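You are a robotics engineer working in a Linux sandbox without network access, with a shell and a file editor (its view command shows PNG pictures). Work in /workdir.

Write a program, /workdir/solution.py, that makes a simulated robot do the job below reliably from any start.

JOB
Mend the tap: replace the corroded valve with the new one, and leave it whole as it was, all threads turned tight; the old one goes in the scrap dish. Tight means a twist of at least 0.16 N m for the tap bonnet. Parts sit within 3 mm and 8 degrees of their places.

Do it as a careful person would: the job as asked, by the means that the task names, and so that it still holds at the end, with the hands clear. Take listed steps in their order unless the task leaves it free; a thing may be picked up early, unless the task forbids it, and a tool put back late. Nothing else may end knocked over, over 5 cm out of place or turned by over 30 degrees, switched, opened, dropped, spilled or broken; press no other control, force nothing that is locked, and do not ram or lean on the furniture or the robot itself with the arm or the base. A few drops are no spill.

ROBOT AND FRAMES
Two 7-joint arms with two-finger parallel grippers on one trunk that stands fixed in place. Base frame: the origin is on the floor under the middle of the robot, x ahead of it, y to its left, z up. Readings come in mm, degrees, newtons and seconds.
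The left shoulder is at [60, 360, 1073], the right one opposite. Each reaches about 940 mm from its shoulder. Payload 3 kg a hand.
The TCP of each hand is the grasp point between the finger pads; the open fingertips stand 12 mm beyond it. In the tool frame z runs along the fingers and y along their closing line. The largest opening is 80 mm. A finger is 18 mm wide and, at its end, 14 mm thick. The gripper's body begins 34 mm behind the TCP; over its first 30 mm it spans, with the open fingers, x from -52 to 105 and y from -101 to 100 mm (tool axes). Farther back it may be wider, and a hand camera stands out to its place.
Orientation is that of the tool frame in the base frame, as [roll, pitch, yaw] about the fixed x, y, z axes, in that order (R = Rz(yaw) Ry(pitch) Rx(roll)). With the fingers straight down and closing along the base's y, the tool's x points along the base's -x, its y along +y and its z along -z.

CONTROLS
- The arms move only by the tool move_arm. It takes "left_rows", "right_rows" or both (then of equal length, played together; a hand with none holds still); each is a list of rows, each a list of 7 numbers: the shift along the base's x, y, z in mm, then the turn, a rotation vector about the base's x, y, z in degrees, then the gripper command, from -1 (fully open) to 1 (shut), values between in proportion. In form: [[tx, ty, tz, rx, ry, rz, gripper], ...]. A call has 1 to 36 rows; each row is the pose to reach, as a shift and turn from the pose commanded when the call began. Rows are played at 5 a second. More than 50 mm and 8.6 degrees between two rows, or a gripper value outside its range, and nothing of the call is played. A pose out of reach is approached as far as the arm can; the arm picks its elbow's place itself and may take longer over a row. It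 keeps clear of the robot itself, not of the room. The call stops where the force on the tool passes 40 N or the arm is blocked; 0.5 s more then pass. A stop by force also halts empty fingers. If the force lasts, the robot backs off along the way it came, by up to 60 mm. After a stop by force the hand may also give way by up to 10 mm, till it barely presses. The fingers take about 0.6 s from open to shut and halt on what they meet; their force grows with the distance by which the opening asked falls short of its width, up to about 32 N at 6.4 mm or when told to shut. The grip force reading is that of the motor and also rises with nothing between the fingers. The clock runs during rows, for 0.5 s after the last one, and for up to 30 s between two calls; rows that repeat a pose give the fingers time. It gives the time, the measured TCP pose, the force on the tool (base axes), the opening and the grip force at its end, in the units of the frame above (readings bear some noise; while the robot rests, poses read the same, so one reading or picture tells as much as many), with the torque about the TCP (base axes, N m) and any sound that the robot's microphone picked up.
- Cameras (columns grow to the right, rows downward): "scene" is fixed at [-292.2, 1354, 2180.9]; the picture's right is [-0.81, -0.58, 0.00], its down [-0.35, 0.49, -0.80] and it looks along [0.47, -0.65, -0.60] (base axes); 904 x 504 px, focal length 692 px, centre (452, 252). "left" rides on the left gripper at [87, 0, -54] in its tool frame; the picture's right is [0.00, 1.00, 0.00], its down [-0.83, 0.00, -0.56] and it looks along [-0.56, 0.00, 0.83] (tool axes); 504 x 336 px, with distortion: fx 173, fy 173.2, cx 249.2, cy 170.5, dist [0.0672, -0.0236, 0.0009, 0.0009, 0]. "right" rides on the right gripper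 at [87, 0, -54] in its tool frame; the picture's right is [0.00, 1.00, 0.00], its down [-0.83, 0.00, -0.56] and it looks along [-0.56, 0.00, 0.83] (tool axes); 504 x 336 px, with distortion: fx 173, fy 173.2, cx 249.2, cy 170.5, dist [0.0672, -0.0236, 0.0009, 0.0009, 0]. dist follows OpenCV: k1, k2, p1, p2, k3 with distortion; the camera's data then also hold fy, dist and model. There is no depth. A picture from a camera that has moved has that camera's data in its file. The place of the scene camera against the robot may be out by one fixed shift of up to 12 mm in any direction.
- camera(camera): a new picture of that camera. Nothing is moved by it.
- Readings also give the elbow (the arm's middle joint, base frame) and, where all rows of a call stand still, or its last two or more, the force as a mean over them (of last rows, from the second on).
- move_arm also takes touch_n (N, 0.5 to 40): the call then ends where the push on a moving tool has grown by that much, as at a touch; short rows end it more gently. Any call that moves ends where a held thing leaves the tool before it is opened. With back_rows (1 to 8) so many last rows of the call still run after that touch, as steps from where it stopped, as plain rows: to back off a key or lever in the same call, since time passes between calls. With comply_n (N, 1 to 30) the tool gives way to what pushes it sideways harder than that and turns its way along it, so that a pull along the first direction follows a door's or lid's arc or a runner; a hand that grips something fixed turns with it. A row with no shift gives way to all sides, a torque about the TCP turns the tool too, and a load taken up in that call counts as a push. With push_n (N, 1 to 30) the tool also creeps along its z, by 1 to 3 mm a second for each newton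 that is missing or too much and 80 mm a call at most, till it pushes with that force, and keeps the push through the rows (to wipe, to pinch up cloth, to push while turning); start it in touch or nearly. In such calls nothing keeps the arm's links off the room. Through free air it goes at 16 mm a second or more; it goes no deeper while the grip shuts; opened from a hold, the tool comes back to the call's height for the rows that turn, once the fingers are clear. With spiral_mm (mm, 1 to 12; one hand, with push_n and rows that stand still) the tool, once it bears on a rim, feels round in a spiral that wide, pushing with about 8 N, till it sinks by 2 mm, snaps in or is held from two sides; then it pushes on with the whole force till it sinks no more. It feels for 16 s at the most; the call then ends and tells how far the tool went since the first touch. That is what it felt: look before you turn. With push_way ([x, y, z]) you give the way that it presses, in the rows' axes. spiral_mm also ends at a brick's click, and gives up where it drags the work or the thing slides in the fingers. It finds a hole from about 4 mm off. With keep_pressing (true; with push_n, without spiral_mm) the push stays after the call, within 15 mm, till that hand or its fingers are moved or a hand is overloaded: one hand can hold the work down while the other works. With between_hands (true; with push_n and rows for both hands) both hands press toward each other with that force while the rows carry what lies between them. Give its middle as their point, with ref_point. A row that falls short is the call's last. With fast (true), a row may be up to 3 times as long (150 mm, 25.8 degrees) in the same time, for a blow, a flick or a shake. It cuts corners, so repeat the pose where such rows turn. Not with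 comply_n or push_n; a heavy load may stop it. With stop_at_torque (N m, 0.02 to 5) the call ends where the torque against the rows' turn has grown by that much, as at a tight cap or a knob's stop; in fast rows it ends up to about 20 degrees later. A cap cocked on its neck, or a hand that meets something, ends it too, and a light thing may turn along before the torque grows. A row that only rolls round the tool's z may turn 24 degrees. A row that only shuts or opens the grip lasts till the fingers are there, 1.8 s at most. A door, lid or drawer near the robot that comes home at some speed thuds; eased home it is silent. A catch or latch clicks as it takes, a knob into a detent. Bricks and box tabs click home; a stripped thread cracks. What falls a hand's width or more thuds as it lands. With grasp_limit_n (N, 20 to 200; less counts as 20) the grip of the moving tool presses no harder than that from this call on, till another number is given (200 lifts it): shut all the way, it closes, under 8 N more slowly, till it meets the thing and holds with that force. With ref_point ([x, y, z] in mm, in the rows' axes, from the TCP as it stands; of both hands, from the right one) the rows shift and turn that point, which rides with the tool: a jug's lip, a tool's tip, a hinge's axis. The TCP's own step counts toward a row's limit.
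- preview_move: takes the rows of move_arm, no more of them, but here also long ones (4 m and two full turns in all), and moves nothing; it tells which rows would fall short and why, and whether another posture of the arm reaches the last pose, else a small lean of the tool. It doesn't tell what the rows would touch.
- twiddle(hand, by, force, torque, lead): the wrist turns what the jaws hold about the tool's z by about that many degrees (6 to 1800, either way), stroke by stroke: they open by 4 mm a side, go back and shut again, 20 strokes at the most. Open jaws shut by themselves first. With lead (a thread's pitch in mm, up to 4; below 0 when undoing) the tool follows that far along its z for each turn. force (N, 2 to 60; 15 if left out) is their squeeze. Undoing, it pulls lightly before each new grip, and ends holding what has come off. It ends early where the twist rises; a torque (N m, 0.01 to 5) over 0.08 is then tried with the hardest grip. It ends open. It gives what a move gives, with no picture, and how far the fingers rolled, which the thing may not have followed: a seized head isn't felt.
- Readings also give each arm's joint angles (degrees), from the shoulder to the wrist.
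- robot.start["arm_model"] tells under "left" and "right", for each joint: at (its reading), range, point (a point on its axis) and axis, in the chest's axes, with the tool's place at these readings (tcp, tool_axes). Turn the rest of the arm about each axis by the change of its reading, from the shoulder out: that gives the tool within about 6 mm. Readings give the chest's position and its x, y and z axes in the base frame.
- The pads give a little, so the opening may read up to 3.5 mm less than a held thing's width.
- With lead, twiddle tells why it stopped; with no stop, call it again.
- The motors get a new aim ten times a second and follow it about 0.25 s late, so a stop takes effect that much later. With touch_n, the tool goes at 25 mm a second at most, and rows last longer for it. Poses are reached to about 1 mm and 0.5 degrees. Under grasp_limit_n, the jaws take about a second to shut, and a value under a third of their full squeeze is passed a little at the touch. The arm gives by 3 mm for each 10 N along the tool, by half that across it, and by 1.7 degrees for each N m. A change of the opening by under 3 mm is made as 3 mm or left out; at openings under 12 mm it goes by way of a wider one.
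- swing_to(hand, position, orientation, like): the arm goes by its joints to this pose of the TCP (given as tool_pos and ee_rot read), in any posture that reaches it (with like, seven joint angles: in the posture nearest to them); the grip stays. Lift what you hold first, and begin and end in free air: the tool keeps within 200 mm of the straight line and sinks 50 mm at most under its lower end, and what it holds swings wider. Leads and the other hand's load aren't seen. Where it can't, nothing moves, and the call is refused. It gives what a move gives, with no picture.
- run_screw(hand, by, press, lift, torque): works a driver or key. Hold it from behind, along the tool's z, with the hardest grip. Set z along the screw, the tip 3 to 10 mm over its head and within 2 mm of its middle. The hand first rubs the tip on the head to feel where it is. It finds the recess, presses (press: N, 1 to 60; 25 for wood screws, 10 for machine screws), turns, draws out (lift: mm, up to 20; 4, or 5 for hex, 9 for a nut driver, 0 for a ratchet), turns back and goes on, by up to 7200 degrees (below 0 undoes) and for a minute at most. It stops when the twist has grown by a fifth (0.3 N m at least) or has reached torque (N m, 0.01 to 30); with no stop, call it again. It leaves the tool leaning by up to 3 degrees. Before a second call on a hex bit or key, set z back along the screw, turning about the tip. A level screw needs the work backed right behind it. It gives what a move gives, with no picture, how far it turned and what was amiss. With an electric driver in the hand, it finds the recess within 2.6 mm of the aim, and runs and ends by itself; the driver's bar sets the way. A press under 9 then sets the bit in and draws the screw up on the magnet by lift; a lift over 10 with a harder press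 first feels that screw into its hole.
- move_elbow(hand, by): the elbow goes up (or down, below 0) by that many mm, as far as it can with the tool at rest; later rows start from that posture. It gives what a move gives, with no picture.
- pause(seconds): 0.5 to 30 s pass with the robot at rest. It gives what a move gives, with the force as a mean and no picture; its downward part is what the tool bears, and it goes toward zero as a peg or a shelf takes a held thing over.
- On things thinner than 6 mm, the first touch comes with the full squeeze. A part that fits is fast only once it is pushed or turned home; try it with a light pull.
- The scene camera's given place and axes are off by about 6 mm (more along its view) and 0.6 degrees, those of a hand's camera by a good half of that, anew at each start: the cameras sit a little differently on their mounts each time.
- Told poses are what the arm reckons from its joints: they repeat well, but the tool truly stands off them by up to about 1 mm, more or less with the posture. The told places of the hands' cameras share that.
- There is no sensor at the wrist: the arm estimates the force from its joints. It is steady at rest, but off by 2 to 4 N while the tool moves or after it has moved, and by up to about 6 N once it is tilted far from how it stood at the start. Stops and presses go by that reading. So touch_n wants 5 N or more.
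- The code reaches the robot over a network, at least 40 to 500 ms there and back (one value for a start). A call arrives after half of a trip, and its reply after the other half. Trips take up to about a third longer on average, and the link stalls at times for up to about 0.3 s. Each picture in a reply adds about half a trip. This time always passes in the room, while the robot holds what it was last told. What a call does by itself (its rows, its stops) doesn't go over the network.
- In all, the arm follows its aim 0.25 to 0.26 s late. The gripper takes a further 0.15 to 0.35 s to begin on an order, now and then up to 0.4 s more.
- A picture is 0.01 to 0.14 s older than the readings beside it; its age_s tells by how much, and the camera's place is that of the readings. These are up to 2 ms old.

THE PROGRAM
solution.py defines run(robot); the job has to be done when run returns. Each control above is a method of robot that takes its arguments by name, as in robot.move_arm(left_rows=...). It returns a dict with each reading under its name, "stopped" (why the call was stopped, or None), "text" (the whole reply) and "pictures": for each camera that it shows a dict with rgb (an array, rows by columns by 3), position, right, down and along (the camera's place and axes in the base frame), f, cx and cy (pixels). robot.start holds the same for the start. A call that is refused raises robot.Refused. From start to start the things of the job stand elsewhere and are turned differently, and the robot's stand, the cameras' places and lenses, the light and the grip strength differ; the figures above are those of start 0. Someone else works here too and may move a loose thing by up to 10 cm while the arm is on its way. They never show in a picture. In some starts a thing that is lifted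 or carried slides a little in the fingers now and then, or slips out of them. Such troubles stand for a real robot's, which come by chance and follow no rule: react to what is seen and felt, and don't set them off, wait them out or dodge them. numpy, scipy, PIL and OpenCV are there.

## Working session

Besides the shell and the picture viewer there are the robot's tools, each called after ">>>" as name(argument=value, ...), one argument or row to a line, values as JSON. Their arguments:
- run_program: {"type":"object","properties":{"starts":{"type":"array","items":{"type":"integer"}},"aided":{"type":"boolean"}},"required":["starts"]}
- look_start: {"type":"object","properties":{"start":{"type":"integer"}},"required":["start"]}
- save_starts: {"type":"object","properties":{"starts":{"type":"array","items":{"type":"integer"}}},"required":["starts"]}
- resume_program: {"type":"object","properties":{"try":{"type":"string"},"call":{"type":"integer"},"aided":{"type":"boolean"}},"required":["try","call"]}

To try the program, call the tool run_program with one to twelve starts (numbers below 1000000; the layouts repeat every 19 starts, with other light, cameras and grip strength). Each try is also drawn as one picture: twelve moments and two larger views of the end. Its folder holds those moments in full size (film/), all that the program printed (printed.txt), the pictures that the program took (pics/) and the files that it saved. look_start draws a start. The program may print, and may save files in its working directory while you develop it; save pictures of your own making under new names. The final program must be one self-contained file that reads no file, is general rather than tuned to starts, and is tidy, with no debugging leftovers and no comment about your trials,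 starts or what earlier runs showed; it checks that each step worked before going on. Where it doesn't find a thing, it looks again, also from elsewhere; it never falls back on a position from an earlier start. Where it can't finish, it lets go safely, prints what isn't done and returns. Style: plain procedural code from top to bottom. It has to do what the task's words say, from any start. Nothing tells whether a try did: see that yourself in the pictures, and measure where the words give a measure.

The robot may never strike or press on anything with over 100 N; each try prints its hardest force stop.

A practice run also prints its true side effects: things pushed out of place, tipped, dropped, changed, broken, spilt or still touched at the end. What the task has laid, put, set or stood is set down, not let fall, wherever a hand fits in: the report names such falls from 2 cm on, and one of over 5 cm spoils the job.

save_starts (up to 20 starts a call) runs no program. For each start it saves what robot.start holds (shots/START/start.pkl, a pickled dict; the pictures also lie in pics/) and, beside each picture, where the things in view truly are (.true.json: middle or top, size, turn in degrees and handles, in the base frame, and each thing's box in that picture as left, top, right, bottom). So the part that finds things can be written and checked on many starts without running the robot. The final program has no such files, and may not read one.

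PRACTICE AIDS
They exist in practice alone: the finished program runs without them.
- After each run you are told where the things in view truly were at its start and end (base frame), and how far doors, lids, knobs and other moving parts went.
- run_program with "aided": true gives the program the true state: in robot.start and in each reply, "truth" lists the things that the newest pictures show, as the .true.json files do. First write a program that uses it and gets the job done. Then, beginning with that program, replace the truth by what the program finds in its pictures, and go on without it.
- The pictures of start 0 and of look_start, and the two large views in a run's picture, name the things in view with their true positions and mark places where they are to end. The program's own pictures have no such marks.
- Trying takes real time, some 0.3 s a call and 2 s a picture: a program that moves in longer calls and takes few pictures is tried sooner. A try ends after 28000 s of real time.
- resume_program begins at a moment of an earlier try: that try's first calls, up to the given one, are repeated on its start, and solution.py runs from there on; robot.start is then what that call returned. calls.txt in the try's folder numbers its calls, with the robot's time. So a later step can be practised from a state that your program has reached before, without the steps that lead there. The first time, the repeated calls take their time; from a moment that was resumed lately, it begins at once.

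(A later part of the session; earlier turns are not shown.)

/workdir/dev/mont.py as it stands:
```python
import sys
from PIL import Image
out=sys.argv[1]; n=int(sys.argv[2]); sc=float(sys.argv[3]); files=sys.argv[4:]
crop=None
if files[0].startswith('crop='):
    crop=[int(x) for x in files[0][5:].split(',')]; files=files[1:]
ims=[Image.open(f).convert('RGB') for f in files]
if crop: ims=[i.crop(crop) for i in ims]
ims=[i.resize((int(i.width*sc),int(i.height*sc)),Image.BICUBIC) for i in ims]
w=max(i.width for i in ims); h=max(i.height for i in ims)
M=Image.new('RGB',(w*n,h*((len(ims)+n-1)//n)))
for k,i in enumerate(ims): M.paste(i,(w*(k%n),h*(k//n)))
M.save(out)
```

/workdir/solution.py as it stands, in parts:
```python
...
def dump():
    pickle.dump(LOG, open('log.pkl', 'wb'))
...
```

View /workdir/pics/a.png

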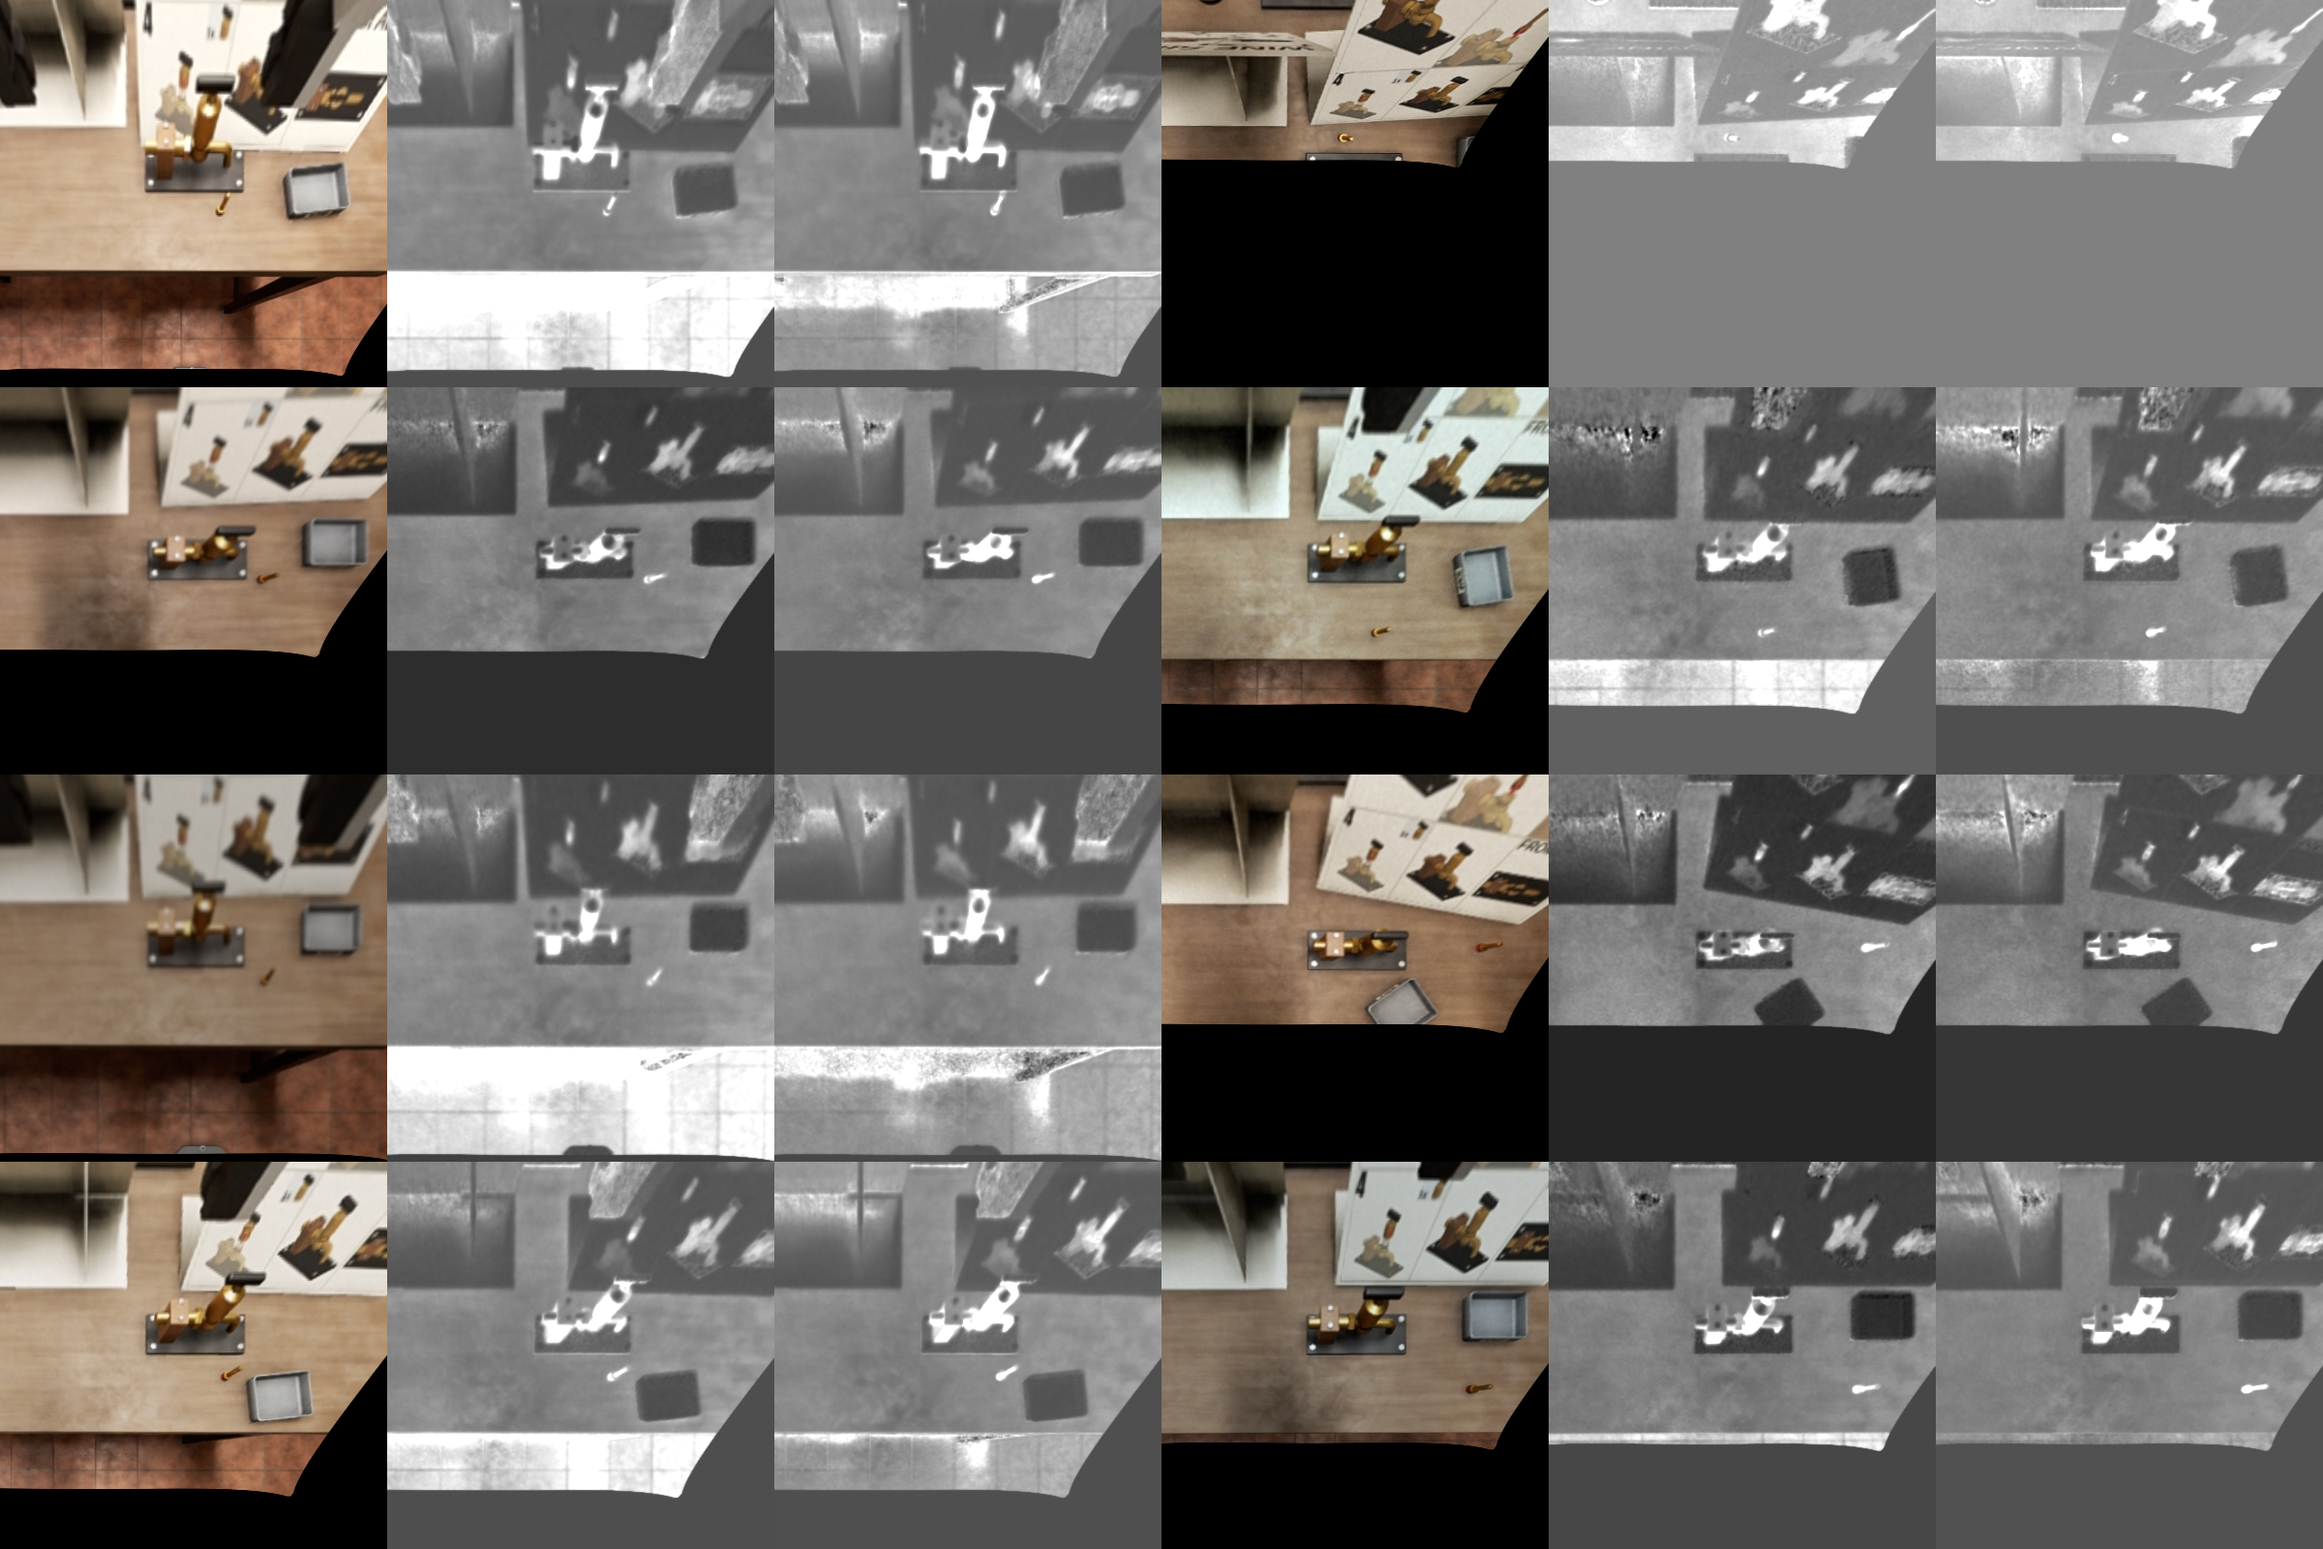

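```bash
cd /workdir/dev; cat > a1.py <<'E'
import numpy as np, pickle
from types import SimpleNamespace
from scipy.spatial.transform import Rotation

now = SimpleNamespace(robot=None, reading=None, aim={}, turn={}, gap={})
LOG = []

def attitude(pose):
    return Rotation.from_euler('ZY', [pose[3], 180 - pose[4]], degrees=True)

def measured(hand):
    turn = Rotation.from_euler('xyz', now.reading[hand + '_ee_rot'], degrees=True)
    _, y, z = turn.as_matrix().T
    last = now.aim[hand][3] if hand in now.aim else 0
    yaw = last + (np.degrees(np.arctan2(-y[0], y[1])) - last + 180) % 360 - 180
    tilt = np.degrees(np.arctan2(z[0] * y[1] - z[1] * y[0], -z[2]))
    return np.array([*now.reading[hand + '_tool_pos'], yaw, tilt]), turn

def sync(hand):
    now.aim[hand], now.turn[hand] = measured(hand)

def rows_to(hand, poses):
    back = now.turn[hand].inv()
    return [[*map(float, p[:3] - now.aim[hand][:3]), *map(float, (attitude(p) * back).as_rotvec(degrees=True)), float(1 - now.gap[hand] / 40)] for p in poses]

def note(hand, tag):
    r = now.reading
    m = measured(hand)[0]
    print(f'{tag:8s} t{r["time"]:6.1f}', np.round(m, 1), 'err', np.round(m - now.aim[hand], 1)[:3], 'F', r[hand + '_wrist_force'], 'gap', r[hand + '_finger_gap'], 'q', r[hand + '_joint angles'], r['stopped'] or '')
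    extra = [l for l in r['text'].split('\n') if not l.startswith(('left_', 'right_', 'chest', 'time', 'left joints', 'right joints'))]
    if extra: print('     ', extra)
    LOG.append((tag, r))

def play(hand, poses, tag='go', **options):
    now.reading = now.robot.move_arm(**{hand + '_rows': rows_to(hand, poses)}, **options)
    if now.reading['stopped'] or 'out of reach' in now.reading['text']:
        sync(hand)
    else:
        now.aim[hand], now.turn[hand] = np.array(poses[-1], float), attitude(poses[-1])
    note(hand, tag)
    return now.reading['stopped']

def move(hand, pose, step=40, hold=0, tag='go', **options):
    start, pose = now.aim[hand], np.array(pose, float)
    d = pose - start
    roll = np.linalg.norm(d[:3]) < .01 and abs(d[4]) < .01
    count = int(np.ceil(max(np.linalg.norm(d[:3]) / step, np.hypot(d[3], d[4]) / (19 if roll else 8), 1e-3)))
    poses = [start + d * k / count for k in range(1, count + 1)] + [pose] * hold
    chunk = 9 if roll else 21
    for k in range(0, len(poses), chunk):
        if play(hand, poses[k:k + chunk], tag, **options):
            return now.reading['stopped']

def jaws(hand, gap, hold=0):
    now.gap[hand] = gap
    play(hand, [now.aim[hand]] * (1 + hold), 'jaws')

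def look(hand, tag='cam'):
    r = now.robot.camera(camera=hand)
    r['pose'] = {k: v for k, v in now.reading.items() if k.startswith(('left_', 'right_'))}
    LOG.append((tag, r))
    return r

def truth(name):
    for tag, r in LOG[::-1]:
        for x in r.get('truth') or []:
            if x['name'] == name: return x

def run(robot):
    now.robot, now.reading = robot, robot.start
    LOG.append(('start', robot.start))
    try:
        for hand in ('left', 'right'):
            sync(hand); now.gap[hand] = 80
        a = now.aim['right']
        move('right', [a[0], a[1], max(a[2], 1100), 0, 0])
        move('right', [380, -480, 1150, 0, 0])
        h = 'left'
        a = now.aim[h]
        move(h, [a[0], a[1], max(a[2], 1080), 0, 0])
        for v in ([400, 300], [450, -50], [650, 120]):
            move(h, [*v, 1080, 0, -20], hold=2); look(h, 'survey')
        t = truth('tap bonnet'); x, y = t['centre'][:2]; F = t['yaw'] + 90
        move(h, [x, y, 1080, F, 0])
        move(h, [x, y, 980, F, 0], hold=3); look(h, 'tap')
        move(h, [x, y, 905, F, 0], hold=3); look(h, 'tap')
        for yaw in (45, 90, 0, -45, -90):
            move(h, [x, y, 905, F + yaw, 0], hold=4); look(h, 'tap')
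        jaws(h, 0)
        move(h, [x, y, 880, F - 90, 0], step=2, touch_n=6, tag='touch')
        now.reading = robot.pause(seconds=1); note(h, 'pause')
        move(h, [x, y, 895, F - 90, 0])
        jaws(h, 40)
        f = np.array([np.cos(np.radians(F)), np.sin(np.radians(F))])
        for off in (2, -2, 0):
            p = np.array([x, y]) + f * off
            move(h, [*p, 868, F - 90, 0], hold=6)
            jaws(h, 0)
            now.reading = robot.pause(seconds=1); note(h, 'pause')
            now.reading = robot.pause(seconds=2); note(h, 'pause')
            if off == 0: look(h, 'held')
            jaws(h, 40)
        jaws(h, 0)
        move(h, [x, y, 868, F, 0])
        jaws(h, 40)
        for off in (2, -2, 0):
            p = np.array([x, y]) + np.array([-f[1], f[0]]) * off
            move(h, [*p, 868, F, 0], hold=6)
            jaws(h, 0)
            now.reading = robot.pause(seconds=1); note(h, 'pause')
            if off == 0: look(h, 'held')
            jaws(h, 40)
        move(h, [x, y, 1000, F, 0])
    finally:
        pickle.dump(LOG, open('log.pkl', 'wb'))
E
cp a1.py ../solution.py
```

```text
(no output)
```

>>> run_program(
  starts=[22,23,36,31],
  aided=true,
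)

```text
start 22: the program ran to its end; ended at 107 s after 62 calls; force stops 0; side effects: none; picture: runs/016_start22/film.png
truly, at the start (base frame, mm): new valve middle [451.0, 114.0, 762.0], turned 153.0 degrees; tap bonnet middle [380.0, 90.0, 842.0], turned -90.0 degrees; scrap top [410.0, -180.0, 744.0], turned -90.0 degrees; tap leaflet middle [587.0, -23.0, 873.0], turned -87.0 degrees; siphon flask middle [770.0, -160.0, 823.0], turned -90.0 degrees; siphon leaflet middle [571.0, 440.0, 873.0], turned 90.0 degrees; ice tube middle [770.0, -80.0, 786.0], turned -90.0 degrees; square iron post middle [770.0, 15.0, 813.0], turned 90.0 degrees; parts holder middle [770.0, -78.0, 768.0], turned 90.0 degrees; scrap dish middle [410.0, -180.0, 751.0], turned -90.0 degrees; stoneware tasting cup middle [890.0, -90.0, 764.0], turned -90.0 degrees
truly, at the end (base frame, mm): new valve middle [451.0, 114.0, 762.0], turned 153.0 degrees; tap bonnet middle [380.0, 90.0, 842.0], turned 0.0 degrees; scrap top [410.0, -180.0, 744.0], turned -90.0 degrees; tap leaflet middle [587.0, -23.0, 873.0], turned -87.0 degrees; scrap dish middle [410.0, -180.0, 751.0], turned -90.0 degrees; siphon leaflet middle [571.0, 440.0, 873.0], turned 90.0 degrees
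, 2.1, 39.3, 153.0, -3.1, 25.5, -47.7] 
go       t  80.9 [ 3.795e+02  8.980e+01  8.687e+02  5.000e-01 -1.000e-01] err [-0.5 -0.2  0.7] F [-2.6, -2.2, 3.2] gap 12.0 q [4.9, 1.9, 34.9, 153.0, -2.4, 25.6, 42.4] 
jaws     t  82.8 [ 3.795e+02  8.980e+01  8.687e+02  7.000e-01 -1.000e-01] err [-0.5 -0.2  0.7] F [0.1, 0.6, -0.4] gap 39.8 q [4.9, 1.8, 34.9, 153.0, -2.4, 25.6, 42.7] 
go       t  85.0 [ 3.799e+02  9.220e+01  8.676e+02  2.000e-01 -1.000e-01] err [-0.1  0.2 -0.4] F [1.7, -0.5, -0.4] gap 39.8 q [4.7, 1.9, 34.7, 153.2, -2.5, 25.4, 41.9] 
jaws     t  86.5 [3.799e+02 8.990e+01 8.680e+02 1.000e-01 1.000e-01] err [-0.1 -2.1  0. ] F [2.6, -8.6, 0.4] gap 12.2 q [4.8, 2.0, 34.8, 153.0, -2.6, 25.3, 42.1] 
pause    t  88.4 [3.799e+02 8.990e+01 8.680e+02 2.000e-01 1.000e-01] err [-0.1 -2.1  0. ] F [2.6, -8.4, 0.3] gap 12.2 q [4.8, 2.0, 34.8, 153.0, -2.6, 25.3, 42.1] 
jaws     t  90.2 [3.799e+02 8.990e+01 8.680e+02 2.000e-01 1.000e-01] err [-0.1 -2.1  0. ] F [2.4, -0.8, 0.3] gap 40.0 q [4.9, 2.0, 34.8, 153.0, -2.6, 25.3, 42.2] 
go       t  92.6 [3.801e+02 8.830e+01 8.681e+02 2.000e-01 1.000e-01] err [0.1 0.3 0.1] F [1.7, 2.4, 0.3] gap 40.0 q [4.9, 2.2, 34.8, 152.8, -2.9, 25.4, 42.5] 
jaws     t  94.0 [ 3.803e+02  8.960e+01  8.687e+02  3.000e-01 -0.000e+00] err [0.3 1.6 0.7] F [1.1, 3.8, 3.0] gap 12.0 q [4.9, 2.0, 34.8, 152.9, -2.7, 25.5, 42.4] 
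pause    t  95.9 [ 3.803e+02  8.960e+01  8.687e+02  3.000e-01 -0.000e+00] err [0.3 1.6 0.7] F [0.9, 4.0, 3.2] gap 12.0 q [4.9, 1.9, 34.8, 152.9, -2.7, 25.5, 42.3] 
jaws     t  97.8 [3.803e+02 8.970e+01 8.687e+02 2.000e-01 0.000e+00] err [0.3 1.7 0.7] F [1.3, -0.5, 1.0] gap 39.8 q [4.9, 1.9, 34.8, 152.9, -2.6, 25.5, 42.2] 
go       t 100.0 [3.804e+02 9.010e+01 8.676e+02 2.000e-01 0.000e+00] err [ 0.4  0.1 -0.4] F [1.7, -0.7, 1.2] gap 39.8 q [4.9, 2.1, 34.8, 152.9, -2.9, 25.3, 42.4] 
jaws     t 101.5 [ 3.804e+02  9.010e+01  8.681e+02  3.000e-01 -0.000e+00] err [0.4 0.1 0.1] F [1.8, -0.1, 3.0] gap 12.0 q [4.9, 2.0, 34.8, 152.9, -2.7, 25.4, 42.3] 
pause    t 103.3 [3.804e+02 9.010e+01 8.681e+02 2.000e-01 0.000e+00] err [0.4 0.1 0.1] F [2.0, -0.2, 3.2] gap 12.0 q [4.9, 2.0, 34.8, 152.9, -2.7, 25.4, 42.3] 
jaws     t 105.4 [ 3.803e+02  9.010e+01  8.681e+02  3.000e-01 -0.000e+00] err [0.3 0.1 0.1] F [2.0, -0.3, 1.4] gap 40.0 q [4.9, 2.0, 34.8, 152.9, -2.7, 25.4, 42.3] 
go       t 107.1 [3.800e+02 9.050e+01 9.995e+02 2.000e-01 1.000e-01] err [ 0.   0.5 -0.5] F [0.1, 0.6, -1.6] gap 40.0 q [8.7, -19.5, 31.5, 148.0, 13.3, 49.4, 30.2]

start 23: the program ran to its end; ended at 103 s after 62 calls; force stops 0; side effects: none; picture: runs/016_start23/film.png
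truly, at the start (base frame, mm): new valve middle [628.0, -58.0, 762.0], turned 116.0 degrees; tap bonnet middle [686.0, 78.0, 842.0], turned -135.0 degrees; scrap top [454.0, -56.0, 744.0], turned -4.0 degrees; tap leaflet middle [701.0, -180.0, 873.0], turned -137.0 degrees; scrap dish middle [454.0, -56.0, 751.0], turned -4.0 degrees
truly, at the end (base frame, mm): new valve middle [628.0, -58.0, 762.0], turned 116.0 degrees; tap bonnet middle [686.0, 78.0, 842.0], turned -45.0 degrees; scrap top [454.0, -56.0, 744.0], turned -4.0 degrees; tap leaflet middle [701.0, -180.0, 873.0], turned -137.0 degrees; scrap dish middle [454.0, -56.0, 751.0], turned -4.0 degrees; siphon leaflet middle [1069.0, 190.0, 873.0], turned 45.0 degrees; square iron post middle [909.0, -251.0, 813.0], turned 45.0 degrees
2.000e-01] err [-0.7  0.2  1. ] F [-4.9, 2.8, 2.4] gap 12.0 q [11.4, 38.6, 15.0, 94.6, -12.5, 48.2, -12.9] 
jaws     t  79.5 [ 6.852e+02  7.820e+01  8.690e+02 -4.430e+01  2.000e-01] err [-0.8  0.2  1. ] F [-1.1, 2.0, -1.1] gap 40.0 q [11.4, 38.6, 15.0, 94.7, -12.5, 48.2, -12.7] 
go       t  81.8 [ 6.872e+02  7.970e+01  8.681e+02 -4.480e+01  2.000e-01] err [-0.2  0.3  0.1] F [-1.4, 1.3, -0.7] gap 40.0 q [11.2, 38.8, 15.0, 94.4, -12.6, 48.2, -13.3] 
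jaws     t  83.2 [ 6.855e+02  7.790e+01  8.693e+02 -4.490e+01  2.000e-01] err [-1.9 -1.5  1.3] F [-5.4, -0.5, 1.7] gap 12.0 q [11.3, 38.7, 15.1, 94.5, -12.5, 48.3, -13.3] 
pause    t  85.0 [ 6.855e+02  7.790e+01  8.693e+02 -4.490e+01  2.000e-01] err [-1.9 -1.5  1.3] F [-5.6, -0.4, 1.6] gap 12.0 q [11.3, 38.7, 15.1, 94.5, -12.5, 48.3, -13.3] 
jaws     t  86.6 [ 6.855e+02  7.790e+01  8.693e+02 -4.480e+01  2.000e-01] err [-1.9 -1.5  1.3] F [-1.3, 1.5, -0.6] gap 40.0 q [11.3, 38.6, 15.1, 94.6, -12.5, 48.2, -13.2] 
go       t  88.8 [ 6.849e+02  7.700e+01  8.680e+02 -4.480e+01  2.000e-01] err [0.3 0.4 0. ] F [-1.9, 1.5, -0.2] gap 40.0 q [11.4, 38.7, 15.1, 94.6, -12.6, 48.1, -13.1] 
jaws     t  90.2 [ 6.859e+02  7.790e+01  8.691e+02 -4.480e+01  3.000e-01] err [1.3 1.3 1.1] F [0.1, 3.5, 1.5] gap 12.0 q [11.4, 38.7, 15.0, 94.5, -12.6, 48.2, -13.1] 
pause    t  92.1 [ 6.859e+02  7.790e+01  8.691e+02 -4.480e+01  3.000e-01] err [1.3 1.3 1.1] F [0.2, 3.5, 1.5] gap 12.0 q [11.4, 38.7, 15.1, 94.5, -12.6, 48.2, -13.1] 
jaws     t  93.9 [ 6.843e+02  7.700e+01  8.677e+02 -4.480e+01  3.000e-01] err [-0.3  0.4 -0.3] F [-1.4, 1.4, 0.2] gap 40.0 q [11.4, 38.6, 15.0, 94.8, -12.6, 47.9, -13.0] 
go       t  96.1 [ 6.860e+02  7.850e+01  8.676e+02 -4.480e+01  3.000e-01] err [ 0.   0.5 -0.4] F [-2.1, 1.8, -0.5] gap 40.0 q [11.3, 38.8, 15.0, 94.5, -12.6, 48.1, -13.2] 
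jaws     t  97.5 [ 6.858e+02  7.790e+01  8.692e+02 -4.480e+01  3.000e-01] err [-0.2 -0.1  1.2] F [-4.4, 0.7, 2.3] gap 12.0 q [11.3, 38.7, 15.1, 94.5, -12.5, 48.2, -13.3] 
pause    t  99.3 [ 6.858e+02  7.790e+01  8.692e+02 -4.480e+01  3.000e-01] err [-0.2 -0.1  1.2] F [-4.3, 0.8, 2.4] gap 11.8 q [11.3, 38.7, 15.1, 94.5, -12.5, 48.2, -13.3] 
jaws     t 101.2 [ 6.859e+02  7.800e+01  8.681e+02 -4.480e+01  3.000e-01] err [-0.1  0.   0.1] F [-2.1, 1.5, -0.3] gap 39.8 q [11.3, 38.7, 15.1, 94.6, -12.5, 48.0, -13.2] 
go       t 102.8 [ 6.858e+02  7.900e+01  9.999e+02 -4.480e+01  3.000e-01] err [-0.2  1.  -0.1] F [-1.6, -0.2, -0.9] gap 39.8 q [10.1, 28.6, 17.1, 90.5, -9.1, 62.0, -15.4]

start 36: the program ran to its end; ended at 96 s after 62 calls; force stops 0; side effects: none; picture: runs/016_start36/film.png
truly, at the start (base frame, mm): new valve middle [802.0, 59.0, 762.0], turned 56.0 degrees; tap bonnet middle [730.0, 140.0, 842.0], turned -90.0 degrees; scrap top [664.0, -22.0, 744.0], turned 58.0 degrees; scrap dish middle [664.0, -22.0, 751.0], turned 58.0 degrees
truly, at the end (base frame, mm): new valve middle [802.0, 59.0, 762.0], turned 56.0 degrees; tap bonnet middle [730.0, 140.0, 842.0], turned 0.0 degrees; scrap top [664.0, -22.0, 744.0], turned 58.0 degrees; tap leaflet middle [939.0, 12.0, 873.0], turned -91.0 degrees; scrap dish middle [664.0, -22.0, 751.0], turned 58.0 degrees; siphon leaflet middle [921.0, 490.0, 873.0], turned 90.0 degrees
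11.9 q [-1.7, 43.9, 24.5, 88.5, -20.9, 52.1, -60.4] 
go       t  73.2 [7.296e+02 1.398e+02 8.681e+02 1.000e-01 4.000e-01] err [-0.4 -0.2  0.1] F [-2.3, -2.0, 2.3] gap 11.9 q [12.0, 41.0, 7.6, 89.3, -6.7, 49.8, 22.1] 
jaws     t  74.5 [7.296e+02 1.399e+02 8.681e+02 1.000e-01 4.000e-01] err [-0.4 -0.1  0.1] F [-1.0, -0.6, 2.1] gap 39.7 q [12.0, 41.0, 7.6, 89.3, -6.7, 49.8, 22.1] 
go       t  76.6 [7.297e+02 1.424e+02 8.683e+02 1.000e-01 3.000e-01] err [-0.3  0.4  0.3] F [0.8, -0.6, 2.5] gap 39.7 q [11.8, 40.9, 7.6, 89.4, -6.7, 49.8, 21.9] 
jaws     t  77.9 [ 7.297e+02  1.400e+02  8.683e+02 -0.000e+00  4.000e-01] err [-0.3 -2.   0.3] F [0.4, -4.5, 2.0] gap 11.9 q [11.9, 41.0, 7.6, 89.3, -6.6, 49.7, 21.9] 
pause    t  79.6 [ 7.297e+02  1.400e+02  8.683e+02 -0.000e+00  4.000e-01] err [-0.3 -2.   0.3] F [0.4, -4.6, 2.0] gap 11.9 q [11.9, 41.0, 7.6, 89.3, -6.6, 49.8, 21.9] 
jaws     t  81.4 [7.297e+02 1.400e+02 8.683e+02 1.000e-01 4.000e-01] err [-0.3 -2.   0.3] F [-0.6, -0.5, 1.9] gap 39.7 q [11.9, 41.0, 7.6, 89.2, -6.7, 49.8, 22.0] 
go       t  83.5 [7.301e+02 1.386e+02 8.684e+02 1.000e-01 4.000e-01] err [0.1 0.6 0.4] F [0.2, 0.1, 2.5] gap 39.7 q [12.1, 41.1, 7.6, 89.1, -6.7, 49.9, 22.1] 
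jaws     t  84.8 [7.298e+02 1.398e+02 8.684e+02 1.000e-01 3.000e-01] err [-0.2  1.8  0.4] F [0.1, 2.8, 2.2] gap 11.9 q [12.0, 41.1, 7.6, 89.1, -6.7, 49.9, 22.1] 
pause    t  86.5 [7.298e+02 1.398e+02 8.684e+02 1.000e-01 3.000e-01] err [-0.2  1.8  0.4] F [0.1, 2.8, 2.3] gap 11.9 q [12.0, 41.1, 7.6, 89.1, -6.7, 49.9, 22.1] 
jaws     t  87.9 [7.305e+02 1.385e+02 8.682e+02 1.000e-01 3.000e-01] err [0.5 0.5 0.2] F [0.0, -0.9, 2.0] gap 39.7 q [12.1, 41.2, 7.6, 88.9, -6.7, 50.0, 22.2] 
go       t  90.0 [7.300e+02 1.400e+02 8.682e+02 1.000e-01 3.000e-01] err [0.  0.  0.2] F [-0.1, -1.4, 1.0] gap 39.7 q [12.0, 41.0, 7.6, 89.2, -6.7, 49.9, 22.1] 
jaws     t  91.3 [7.300e+02 1.398e+02 8.683e+02 1.000e-01 4.000e-01] err [ 0.  -0.2  0.3] F [0.0, -2.3, 1.0] gap 11.9 q [12.0, 41.0, 7.6, 89.2, -6.7, 49.9, 22.1] 
pause    t  93.1 [7.300e+02 1.398e+02 8.683e+02 1.000e-01 4.000e-01] err [ 0.  -0.2  0.3] F [0.1, -2.5, 1.0] gap 11.9 q [12.0, 41.0, 7.6, 89.2, -6.7, 49.9, 22.1] 
jaws     t  94.7 [7.300e+02 1.399e+02 8.682e+02 1.000e-01 4.000e-01] err [ 0.  -0.1  0.2] F [0.0, -1.6, 0.9] gap 39.7 q [12.0, 41.0, 7.6, 89.2, -6.7, 49.9, 22.1] 
go       t  96.3 [7.297e+02 1.403e+02 9.998e+02 1.000e-01 4.000e-01] err [-0.3  0.3 -0.2] F [1.1, 1.2, -2.2] gap 39.7 q [11.6, 31.4, 8.4, 84.8, -5.0, 63.8, 21.1]

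start 31: the program ran to its end; ended at 87 s after 62 calls; force stops 0; side effects: none; picture: runs/016_start31/film.png
truly, at the start (base frame, mm): new valve middle [636.0, -163.0, 762.0], turned -104.0 degrees; tap bonnet middle [630.0, 90.0, 842.0], turned -90.0 degrees; scrap top [508.0, 5.0, 744.0], turned 125.0 degrees; tap leaflet middle [815.0, -51.0, 873.0], turned -100.0 degrees; siphon leaflet middle [821.0, 440.0, 873.0], turned 90.0 degrees
truly, at the end (base frame, mm): new valve middle [636.0, -163.0, 762.0], turned -104.0 degrees; tap bonnet middle [630.0, 90.0, 842.0], turned 0.0 degrees; scrap top [508.0, 5.0, 744.0], turned 125.0 degrees; tap leaflet middle [815.0, -51.0, 873.0], turned -100.0 degrees; scrap dish middle [508.0, 5.0, 751.0], turned 125.0 degrees; siphon leaflet middle [821.0, 440.0, 873.0], turned 90.0 degrees
 65.1 [ 6.284e+02  8.990e+01  8.685e+02 -1.000e-01  0.000e+00] err [-1.6 -0.1  0.5] F [-6.0, 0.5, 1.2] gap 12.0 q [16.4, 29.5, 9.5, 109.4, -7.1, 41.7, 30.0] 
jaws     t  66.7 [ 6.284e+02  8.990e+01  8.685e+02 -1.000e-01  0.000e+00] err [-1.6 -0.1  0.5] F [-0.6, 1.2, 0.3] gap 39.9 q [16.4, 29.5, 9.5, 109.5, -7.2, 41.6, 30.0] 
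go       t  68.7 [ 6.300e+02  9.290e+01  8.682e+02 -1.000e-01  0.000e+00] err [0.  0.9 0.2] F [-0.9, 0.2, 0.2] gap 39.9 q [16.1, 29.5, 9.5, 109.5, -7.1, 41.6, 29.6] 
jaws     t  70.1 [ 6.301e+02  8.990e+01  8.689e+02 -3.000e-01  1.000e-01] err [ 0.1 -2.1  0.9] F [0.9, -5.3, 0.1] gap 11.8 q [16.3, 29.5, 9.6, 109.3, -7.1, 41.5, 29.6] 
pause    t  71.7 [ 6.301e+02  9.000e+01  8.689e+02 -3.000e-01  1.000e-01] err [ 0.1 -2.   0.9] F [0.8, -5.5, 0.2] gap 11.8 q [16.3, 29.5, 9.6, 109.3, -7.1, 41.5, 29.6] 
jaws     t  73.3 [ 6.301e+02  8.990e+01  8.689e+02 -3.000e-01  1.000e-01] err [ 0.1 -2.1  0.9] F [-0.2, 0.8, 0.4] gap 39.7 q [16.3, 29.5, 9.6, 109.3, -7.1, 41.6, 29.7] 
go       t  75.3 [ 6.306e+02  8.910e+01  8.678e+02 -3.000e-01  1.000e-01] err [ 0.6  1.1 -0.2] F [-0.3, 0.9, 0.6] gap 39.7 q [16.4, 29.8, 9.5, 109.1, -7.2, 41.6, 29.7] 
jaws     t  76.5 [ 6.300e+02  8.970e+01  8.681e+02 -2.000e-01  1.000e-01] err [0.  1.7 0.1] F [-1.6, 3.4, 1.6] gap 12.0 q [16.3, 29.7, 9.5, 109.2, -7.1, 41.6, 29.8] 
pause    t  78.1 [ 6.300e+02  8.970e+01  8.681e+02 -2.000e-01  1.000e-01] err [0.  1.7 0.1] F [-1.7, 3.3, 1.6] gap 12.0 q [16.4, 29.7, 9.5, 109.2, -7.2, 41.6, 29.8] 
jaws     t  79.2 [ 6.301e+02  8.880e+01  8.681e+02 -2.000e-01  1.000e-01] err [0.1 0.8 0.1] F [-0.2, 0.8, 1.0] gap 39.9 q [16.4, 29.8, 9.5, 109.0, -7.2, 41.7, 29.8] 
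go       t  81.2 [ 6.299e+02  9.080e+01  8.680e+02 -3.000e-01  1.000e-01] err [-0.1  0.8  0. ] F [-0.3, 0.5, 1.2] gap 39.9 q [16.3, 29.6, 9.5, 109.3, -7.1, 41.5, 29.7] 
jaws     t  82.6 [ 6.298e+02  8.990e+01  8.682e+02 -3.000e-01  1.000e-01] err [-0.2 -0.1  0.2] F [0.0, -1.9, 1.3] gap 12.0 q [16.3, 29.6, 9.5, 109.3, -7.2, 41.5, 29.7] 
pause    t  84.2 [ 6.298e+02  8.990e+01  8.682e+02 -3.000e-01  1.000e-01] err [-0.2 -0.1  0.2] F [0.3, -1.9, 1.1] gap 12.0 q [16.3, 29.6, 9.5, 109.3, -7.2, 41.5, 29.7] 
jaws     t  85.5 [6.306e+02 9.050e+01 8.682e+02 2.000e-01 1.000e-01] err [0.6 0.5 0.2] F [-0.5, 0.1, 0.2] gap 39.9 q [16.4, 29.7, 9.4, 109.2, -7.1, 41.6, 30.1] 
go       t  86.9 [6.292e+02 9.070e+01 9.995e+02 2.000e-01 1.000e-01] err [-0.8  0.7 -0.5] F [0.0, 1.3, -1.0] gap 39.9 q [15.4, 18.1, 10.9, 105.5, -4.1, 56.6, 28.1]
```

```bash
ls /workdir/runs
```

```text
002_start5
003_start5
004_start5
005_start5
006_start3
007_start7
008_start7
009_start7
010_start7
011_start7
012_start7
013_start7
014_start7
015_start7
016_start22
016_start23
016_start31
016_start36
```

```bash
cd /workdir; cat > dev/pl.py <<'E'
import sys,pickle,numpy as np
from scipy.spatial.transform import Rotation as Rot
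L=pickle.load(open(f'/workdir/runs/{sys.argv[1]}/log.pkl','rb'))
a,b=int(sys.argv[2]),int(sys.argv[3])
for k,(tag,r) in list(enumerate(L))[a:b]:
    if 'left_tool_pos' not in r: print(k,tag); continue
    R=Rot.from_euler('xyz',r['left_ee_rot'],degrees=True).as_matrix()
    print(k,tag,r['time'],*r['left_tool_pos'],'yaw %.1f'%np.degrees(np.arctan2(-R[0,1],R[1,1])),'lean %.1f %.1f'%tuple(np.degrees(R[:2,2])),'F',*r['left_wrist_force'],'g',r['left_finger_gap'],'q',*[int(x) for x in r['left_joint angles']],(r['stopped'] or '')[:20])
E
python dev/pl.py 016_start31 10 48; python dev/pl.py 016_start22 10 46; grep -h "^   " runs/016*/printed.txt | cut -c1-250 | sort | uniq -c
```

```text
10 go 13.0 629.4 90.3 1079.9 yaw 0.1 lean 0.1 -0.1 F -0.2 0.7 0.0 g 80.0 q 12 14 14 99 -3 67 27 
11 go 14.8 629.8 90.3 980.1 yaw 0.1 lean 0.2 -0.2 F 0.3 1.4 1.2 g 80.0 q 13 19 13 106 -5 54 29 
12 tap
13 go 16.5 629.9 90.1 904.9 yaw 0.1 lean 0.2 -0.2 F -0.5 0.4 1.1 g 80.0 q 13 26 12 109 -7 45 30 
14 tap
15 go 18.7 629.9 90.1 904.5 yaw 44.9 lean 0.2 -0.1 F -0.1 0.2 1.2 g 80.0 q 21 25 4 109 -2 45 72 
16 tap
17 go 20.8 629.8 90.3 905.2 yaw 90.0 lean 0.2 0.0 F 0.4 -0.1 0.1 g 80.0 q 28 25 -3 109 1 45 114 
18 tap
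19 go 23.3 630.0 90.0 905.0 yaw 0.1 lean 0.1 -0.1 F -0.2 0.5 0.2 g 80.0 q 14 26 11 109 -6 45 29 
20 tap
21 go 25.4 629.9 89.6 904.7 yaw -45.0 lean 0.1 -0.1 F -0.1 1.2 0.5 g 80.0 q 8 26 18 108 -11 46 -12 
22 tap
23 go 27.5 630.0 90.0 904.9 yaw -90.0 lean 0.2 -0.0 F -1.4 -0.4 0.3 g 80.0 q 0 28 27 108 -17 46 -53 
24 tap
25 jaws 29.0 630.0 90.0 905.0 yaw -90.0 lean 0.2 -0.0 F -1.2 -0.4 0.4 g 0.0 q 0 28 27 108 -17 46 -53 
26 touch 32.0 629.8 89.3 885.6 yaw -90.0 lean 0.2 -0.0 F -0.8 1.3 2.1 g 0.0 q 0 30 26 108 -19 45 -52 stopped in row 12 (l
27 pause 33.6 629.8 89.3 885.6 yaw -90.0 lean 0.2 -0.0 F -0.5 1.3 1.8 g 0.0 q 0 30 26 108 -19 45 -52 
28 go 34.4 630.3 91.4 894.9 yaw -90.0 lean -0.3 -0.1 F -1.1 1.0 -0.5 g 0.0 q 0 29 27 108 -18 46 -53 
29 jaws 35.6 630.2 90.8 895.4 yaw -89.9 lean -0.4 -0.1 F -0.8 1.4 -0.7 g 40.1 q 0 29 27 108 -18 46 -53 
30 go 37.6 632.2 90.8 868.0 yaw -89.9 lean -0.4 -0.1 F -0.5 0.3 -0.3 g 40.1 q 0 32 26 108 -19 44 -52 
31 jaws 38.8 629.7 91.0 868.1 yaw -90.0 lean -0.4 0.0 F -8.9 2.8 2.2 g 11.8 q 0 32 26 108 -19 44 -52 
32 pause 40.4 629.7 91.0 868.1 yaw -90.0 lean -0.4 0.0 F -8.3 2.5 1.5 g 11.8 q 0 32 26 108 -19 44 -52 
33 pause 42.9 629.7 91.0 868.1 yaw -90.0 lean -0.4 0.0 F -7.8 2.3 0.9 g 11.8 q 0 32 26 108 -19 44 -52 
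34 jaws 44.8 629.6 91.0 868.1 yaw -90.0 lean -0.4 0.0 F 0.2 0.6 -0.2 g 39.7 q 0 32 26 108 -19 43 -52 
35 go 46.7 628.1 91.0 867.9 yaw -90.0 lean -0.4 0.0 F 0.1 1.0 -0.3 g 39.7 q 0 32 26 108 -19 43 -52 
36 jaws 47.9 629.4 91.1 868.7 yaw -90.0 lean -0.2 -0.1 F 3.2 0.3 -0.4 g 11.8 q 0 32 26 108 -19 43 -52 
37 pause 49.5 629.4 91.1 868.7 yaw -90.0 lean -0.2 -0.1 F 3.1 0.1 -0.2 g 11.8 q 0 32 26 108 -19 43 -52 
38 pause 52.1 629.4 91.1 868.7 yaw -90.0 lean -0.2 -0.1 F 3.0 0.2 -0.4 g 11.8 q 0 32 26 108 -19 43 -52 
39 jaws 53.3 628.0 90.8 867.6 yaw -90.0 lean -0.2 -0.1 F 0.2 0.2 0.1 g 39.7 q 0 32 26 109 -19 43 -52 
40 go 55.3 630.5 90.7 867.8 yaw -90.0 lean -0.2 -0.1 F -0.1 0.3 0.0 g 39.7 q 0 32 26 108 -19 43 -52 
41 jaws 56.9 629.6 90.8 867.8 yaw -90.0 lean -0.2 0.0 F -3.1 0.8 1.0 g 12.0 q 0 32 26 108 -19 43 -52 
42 pause 58.5 629.6 90.8 867.8 yaw -90.0 lean -0.2 0.0 F -3.1 0.8 1.1 g 12.0 q 0 32 26 108 -19 43 -52 
43 pause 61.0 629.6 90.8 867.8 yaw -90.0 lean -0.2 -0.1 F -3.2 0.9 1.1 g 12.0 q 0 32 26 108 -19 43 -52 
44 held
45 jaws 62.4 629.6 90.8 867.8 yaw -90.0 lean -0.2 -0.1 F 0.2 0.1 0.0 g 39.9 q 0 32 26 108 -19 43 -52 
46 jaws 63.5 629.5 90.8 867.8 yaw -90.0 lean -0.1 -0.1 F -0.2 0.2 0.1 g 12.0 q 0 32 26 108 -19 43 -52 
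47 go 65.1 628.4 89.9 868.5 yaw -0.1 lean 0.0 0.1 F -6.0 0.5 1.2 g 12.0 q 16 29 9 109 -7 41 30 
10 go 16.8 379.6 90.9 1079.7 yaw 0.1 lean -0.0 0.0 F -0.3 0.5 0.0 g 80.1 q 16 -24 21 141 10 62 31 
11 go 18.9 379.6 90.2 980.3 yaw 0.1 lean 0.1 0.0 F -0.2 2.5 -0.3 g 80.1 q 16 -16 24 149 9 45 33 
12 tap
13 go 21.2 379.8 90.3 905.1 yaw 0.1 lean 0.1 0.0 F 1.2 0.1 0.7 g 80.1 q 14 -5 26 152 4 32 37 
14 tap
15 go 24.1 379.6 90.3 905.0 yaw 44.9 lean 0.0 0.1 F 1.3 0.2 0.0 g 80.1 q 11 -5 29 152 4 32 81 
16 tap
17 go 27.6 379.8 89.9 905.2 yaw 90.0 lean -0.1 0.1 F 2.1 0.9 0.3 g 80.1 q -22 -9 64 152 16 33 118 
18 tap
19 go 30.9 379.6 90.0 904.8 yaw 0.0 lean -0.2 -0.2 F 0.7 0.7 -1.7 g 80.1 q -8 -6 50 152 10 32 32 
20 tap
21 go 33.7 379.9 90.1 905.0 yaw -44.9 lean -0.2 -0.1 F 1.0 0.5 0.8 g 80.1 q -3 -6 44 152 8 32 -10 
22 tap
23 go 36.4 380.1 90.3 904.9 yaw -90.1 lean 0.1 -0.2 F -0.5 -0.1 -0.1 g 80.1 q 1 -5 39 152 7 31 -55 
24 tap
25 jaws 38.6 380.1 90.2 904.9 yaw -90.1 lean 0.1 -0.2 F -0.5 -0.1 -0.1 g 0.0 q 1 -5 39 152 7 31 -55 
26 touch 41.8 379.7 89.9 886.4 yaw -90.1 lean 0.1 -0.2 F 1.8 0.7 -0.4 g 0.0 q 0 -2 39 153 2 28 -52 stopped in row 12 (l
27 pause 43.7 379.7 90.0 886.4 yaw -90.1 lean 0.1 -0.2 F 1.7 0.8 -0.6 g 0.0 q 0 -2 39 153 2 28 -52 
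28 go 44.7 380.1 90.3 895.3 yaw -90.0 lean -0.3 0.1 F 0.1 0.5 0.7 g 0.0 q 1 -3 39 152 4 30 -53 
29 jaws 46.1 380.1 90.2 895.2 yaw -90.1 lean -0.3 0.1 F 0.1 0.5 0.7 g 40.0 q 1 -3 39 152 4 30 -53 
30 go 48.4 382.1 90.3 867.7 yaw -90.1 lean -0.3 0.1 F 1.3 0.4 0.6 g 40.0 q 0 2 39 152 -3 25 -47 
31 jaws 49.8 379.9 90.1 868.3 yaw -90.1 lean -0.3 0.1 F -6.1 1.9 7.3 g 12.0 q 0 2 39 152 -2 26 -47 
32 pause 51.7 379.9 90.1 868.3 yaw -90.1 lean -0.3 0.1 F -5.5 1.4 6.1 g 12.0 q 0 2 39 152 -2 25 -47 
33 pause 54.6 379.9 90.1 868.3 yaw -90.1 lean -0.2 0.2 F -5.5 1.4 6.2 g 12.0 q 0 2 39 152 -3 25 -47 
34 jaws 56.5 379.9 90.1 868.3 yaw -90.1 lean -0.2 0.1 F 1.6 0.3 1.5 g 39.8 q 0 2 39 152 -2 25 -47 
35 go 58.8 378.5 89.9 867.7 yaw -90.1 lean -0.2 0.1 F 1.6 -0.2 1.3 g 39.8 q 0 2 39 153 -3 25 -47 
36 jaws 60.3 380.0 89.9 868.2 yaw -90.0 lean -0.0 0.1 F 4.5 0.4 -0.8 g 12.0 q 0 2 39 152 -3 25 -47 
37 pause 62.1 380.0 89.9 868.2 yaw -90.0 lean -0.0 0.1 F 4.4 0.4 -0.8 g 12.0 q 0 2 39 152 -3 25 -47 
38 pause 65.0 380.0 89.9 868.2 yaw -90.0 lean -0.0 0.1 F 4.4 0.4 -0.8 g 12.0 q 0 2 39 152 -3 25 -47 
39 jaws 66.9 377.7 90.2 868.2 yaw -90.0 lean -0.0 0.1 F 0.0 0.1 -0.6 g 39.8 q 0 1 39 153 -2 25 -47 
40 go 69.1 379.8 90.3 868.2 yaw -90.0 lean -0.0 0.1 F -1.0 -1.5 0.6 g 39.8 q 0 2 39 153 -3 25 -47 
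41 jaws 70.6 379.9 90.3 868.1 yaw -90.0 lean -0.0 0.1 F -0.6 -1.0 0.8 g 12.0 q 0 2 39 153 -3 25 -47 
42 pause 72.5 379.9 90.3 868.1 yaw -90.0 lean -0.0 0.1 F -0.4 -1.0 0.8 g 12.0 q 0 2 39 153 -3 25 -47 
43 pause 75.4 379.9 90.3 868.2 yaw -90.0 lean -0.0 0.1 F -0.4 -1.1 0.8 g 12.0 q 0 2 39 153 -3 25 -47 
44 held
45 jaws 77.3 379.9 90.3 868.1 yaw -90.0 lean -0.0 0.1 F -1.0 -1.0 0.8 g 39.8 q 0 2 39 153 -3 25 -47 
      2       ["stopped in row 12 (left hand): the force on the tool changed by as much as was asked; the commanded pose now lies on the row's line, as far along as the tool got"]
      2       ["stopped in row 13 (left hand): the force on the tool changed by as much as was asked; the commanded pose now lies on the row's line, as far along as the tool got"]
```

```bash
cd /workdir; python dev/mont.py pics/a.png 4 1 $(for s in 22 23 36 31; do ls runs/016_start$s/pics/*left.png | sed -n '2,4p;6p'; done)
```

```text
(no output)
```

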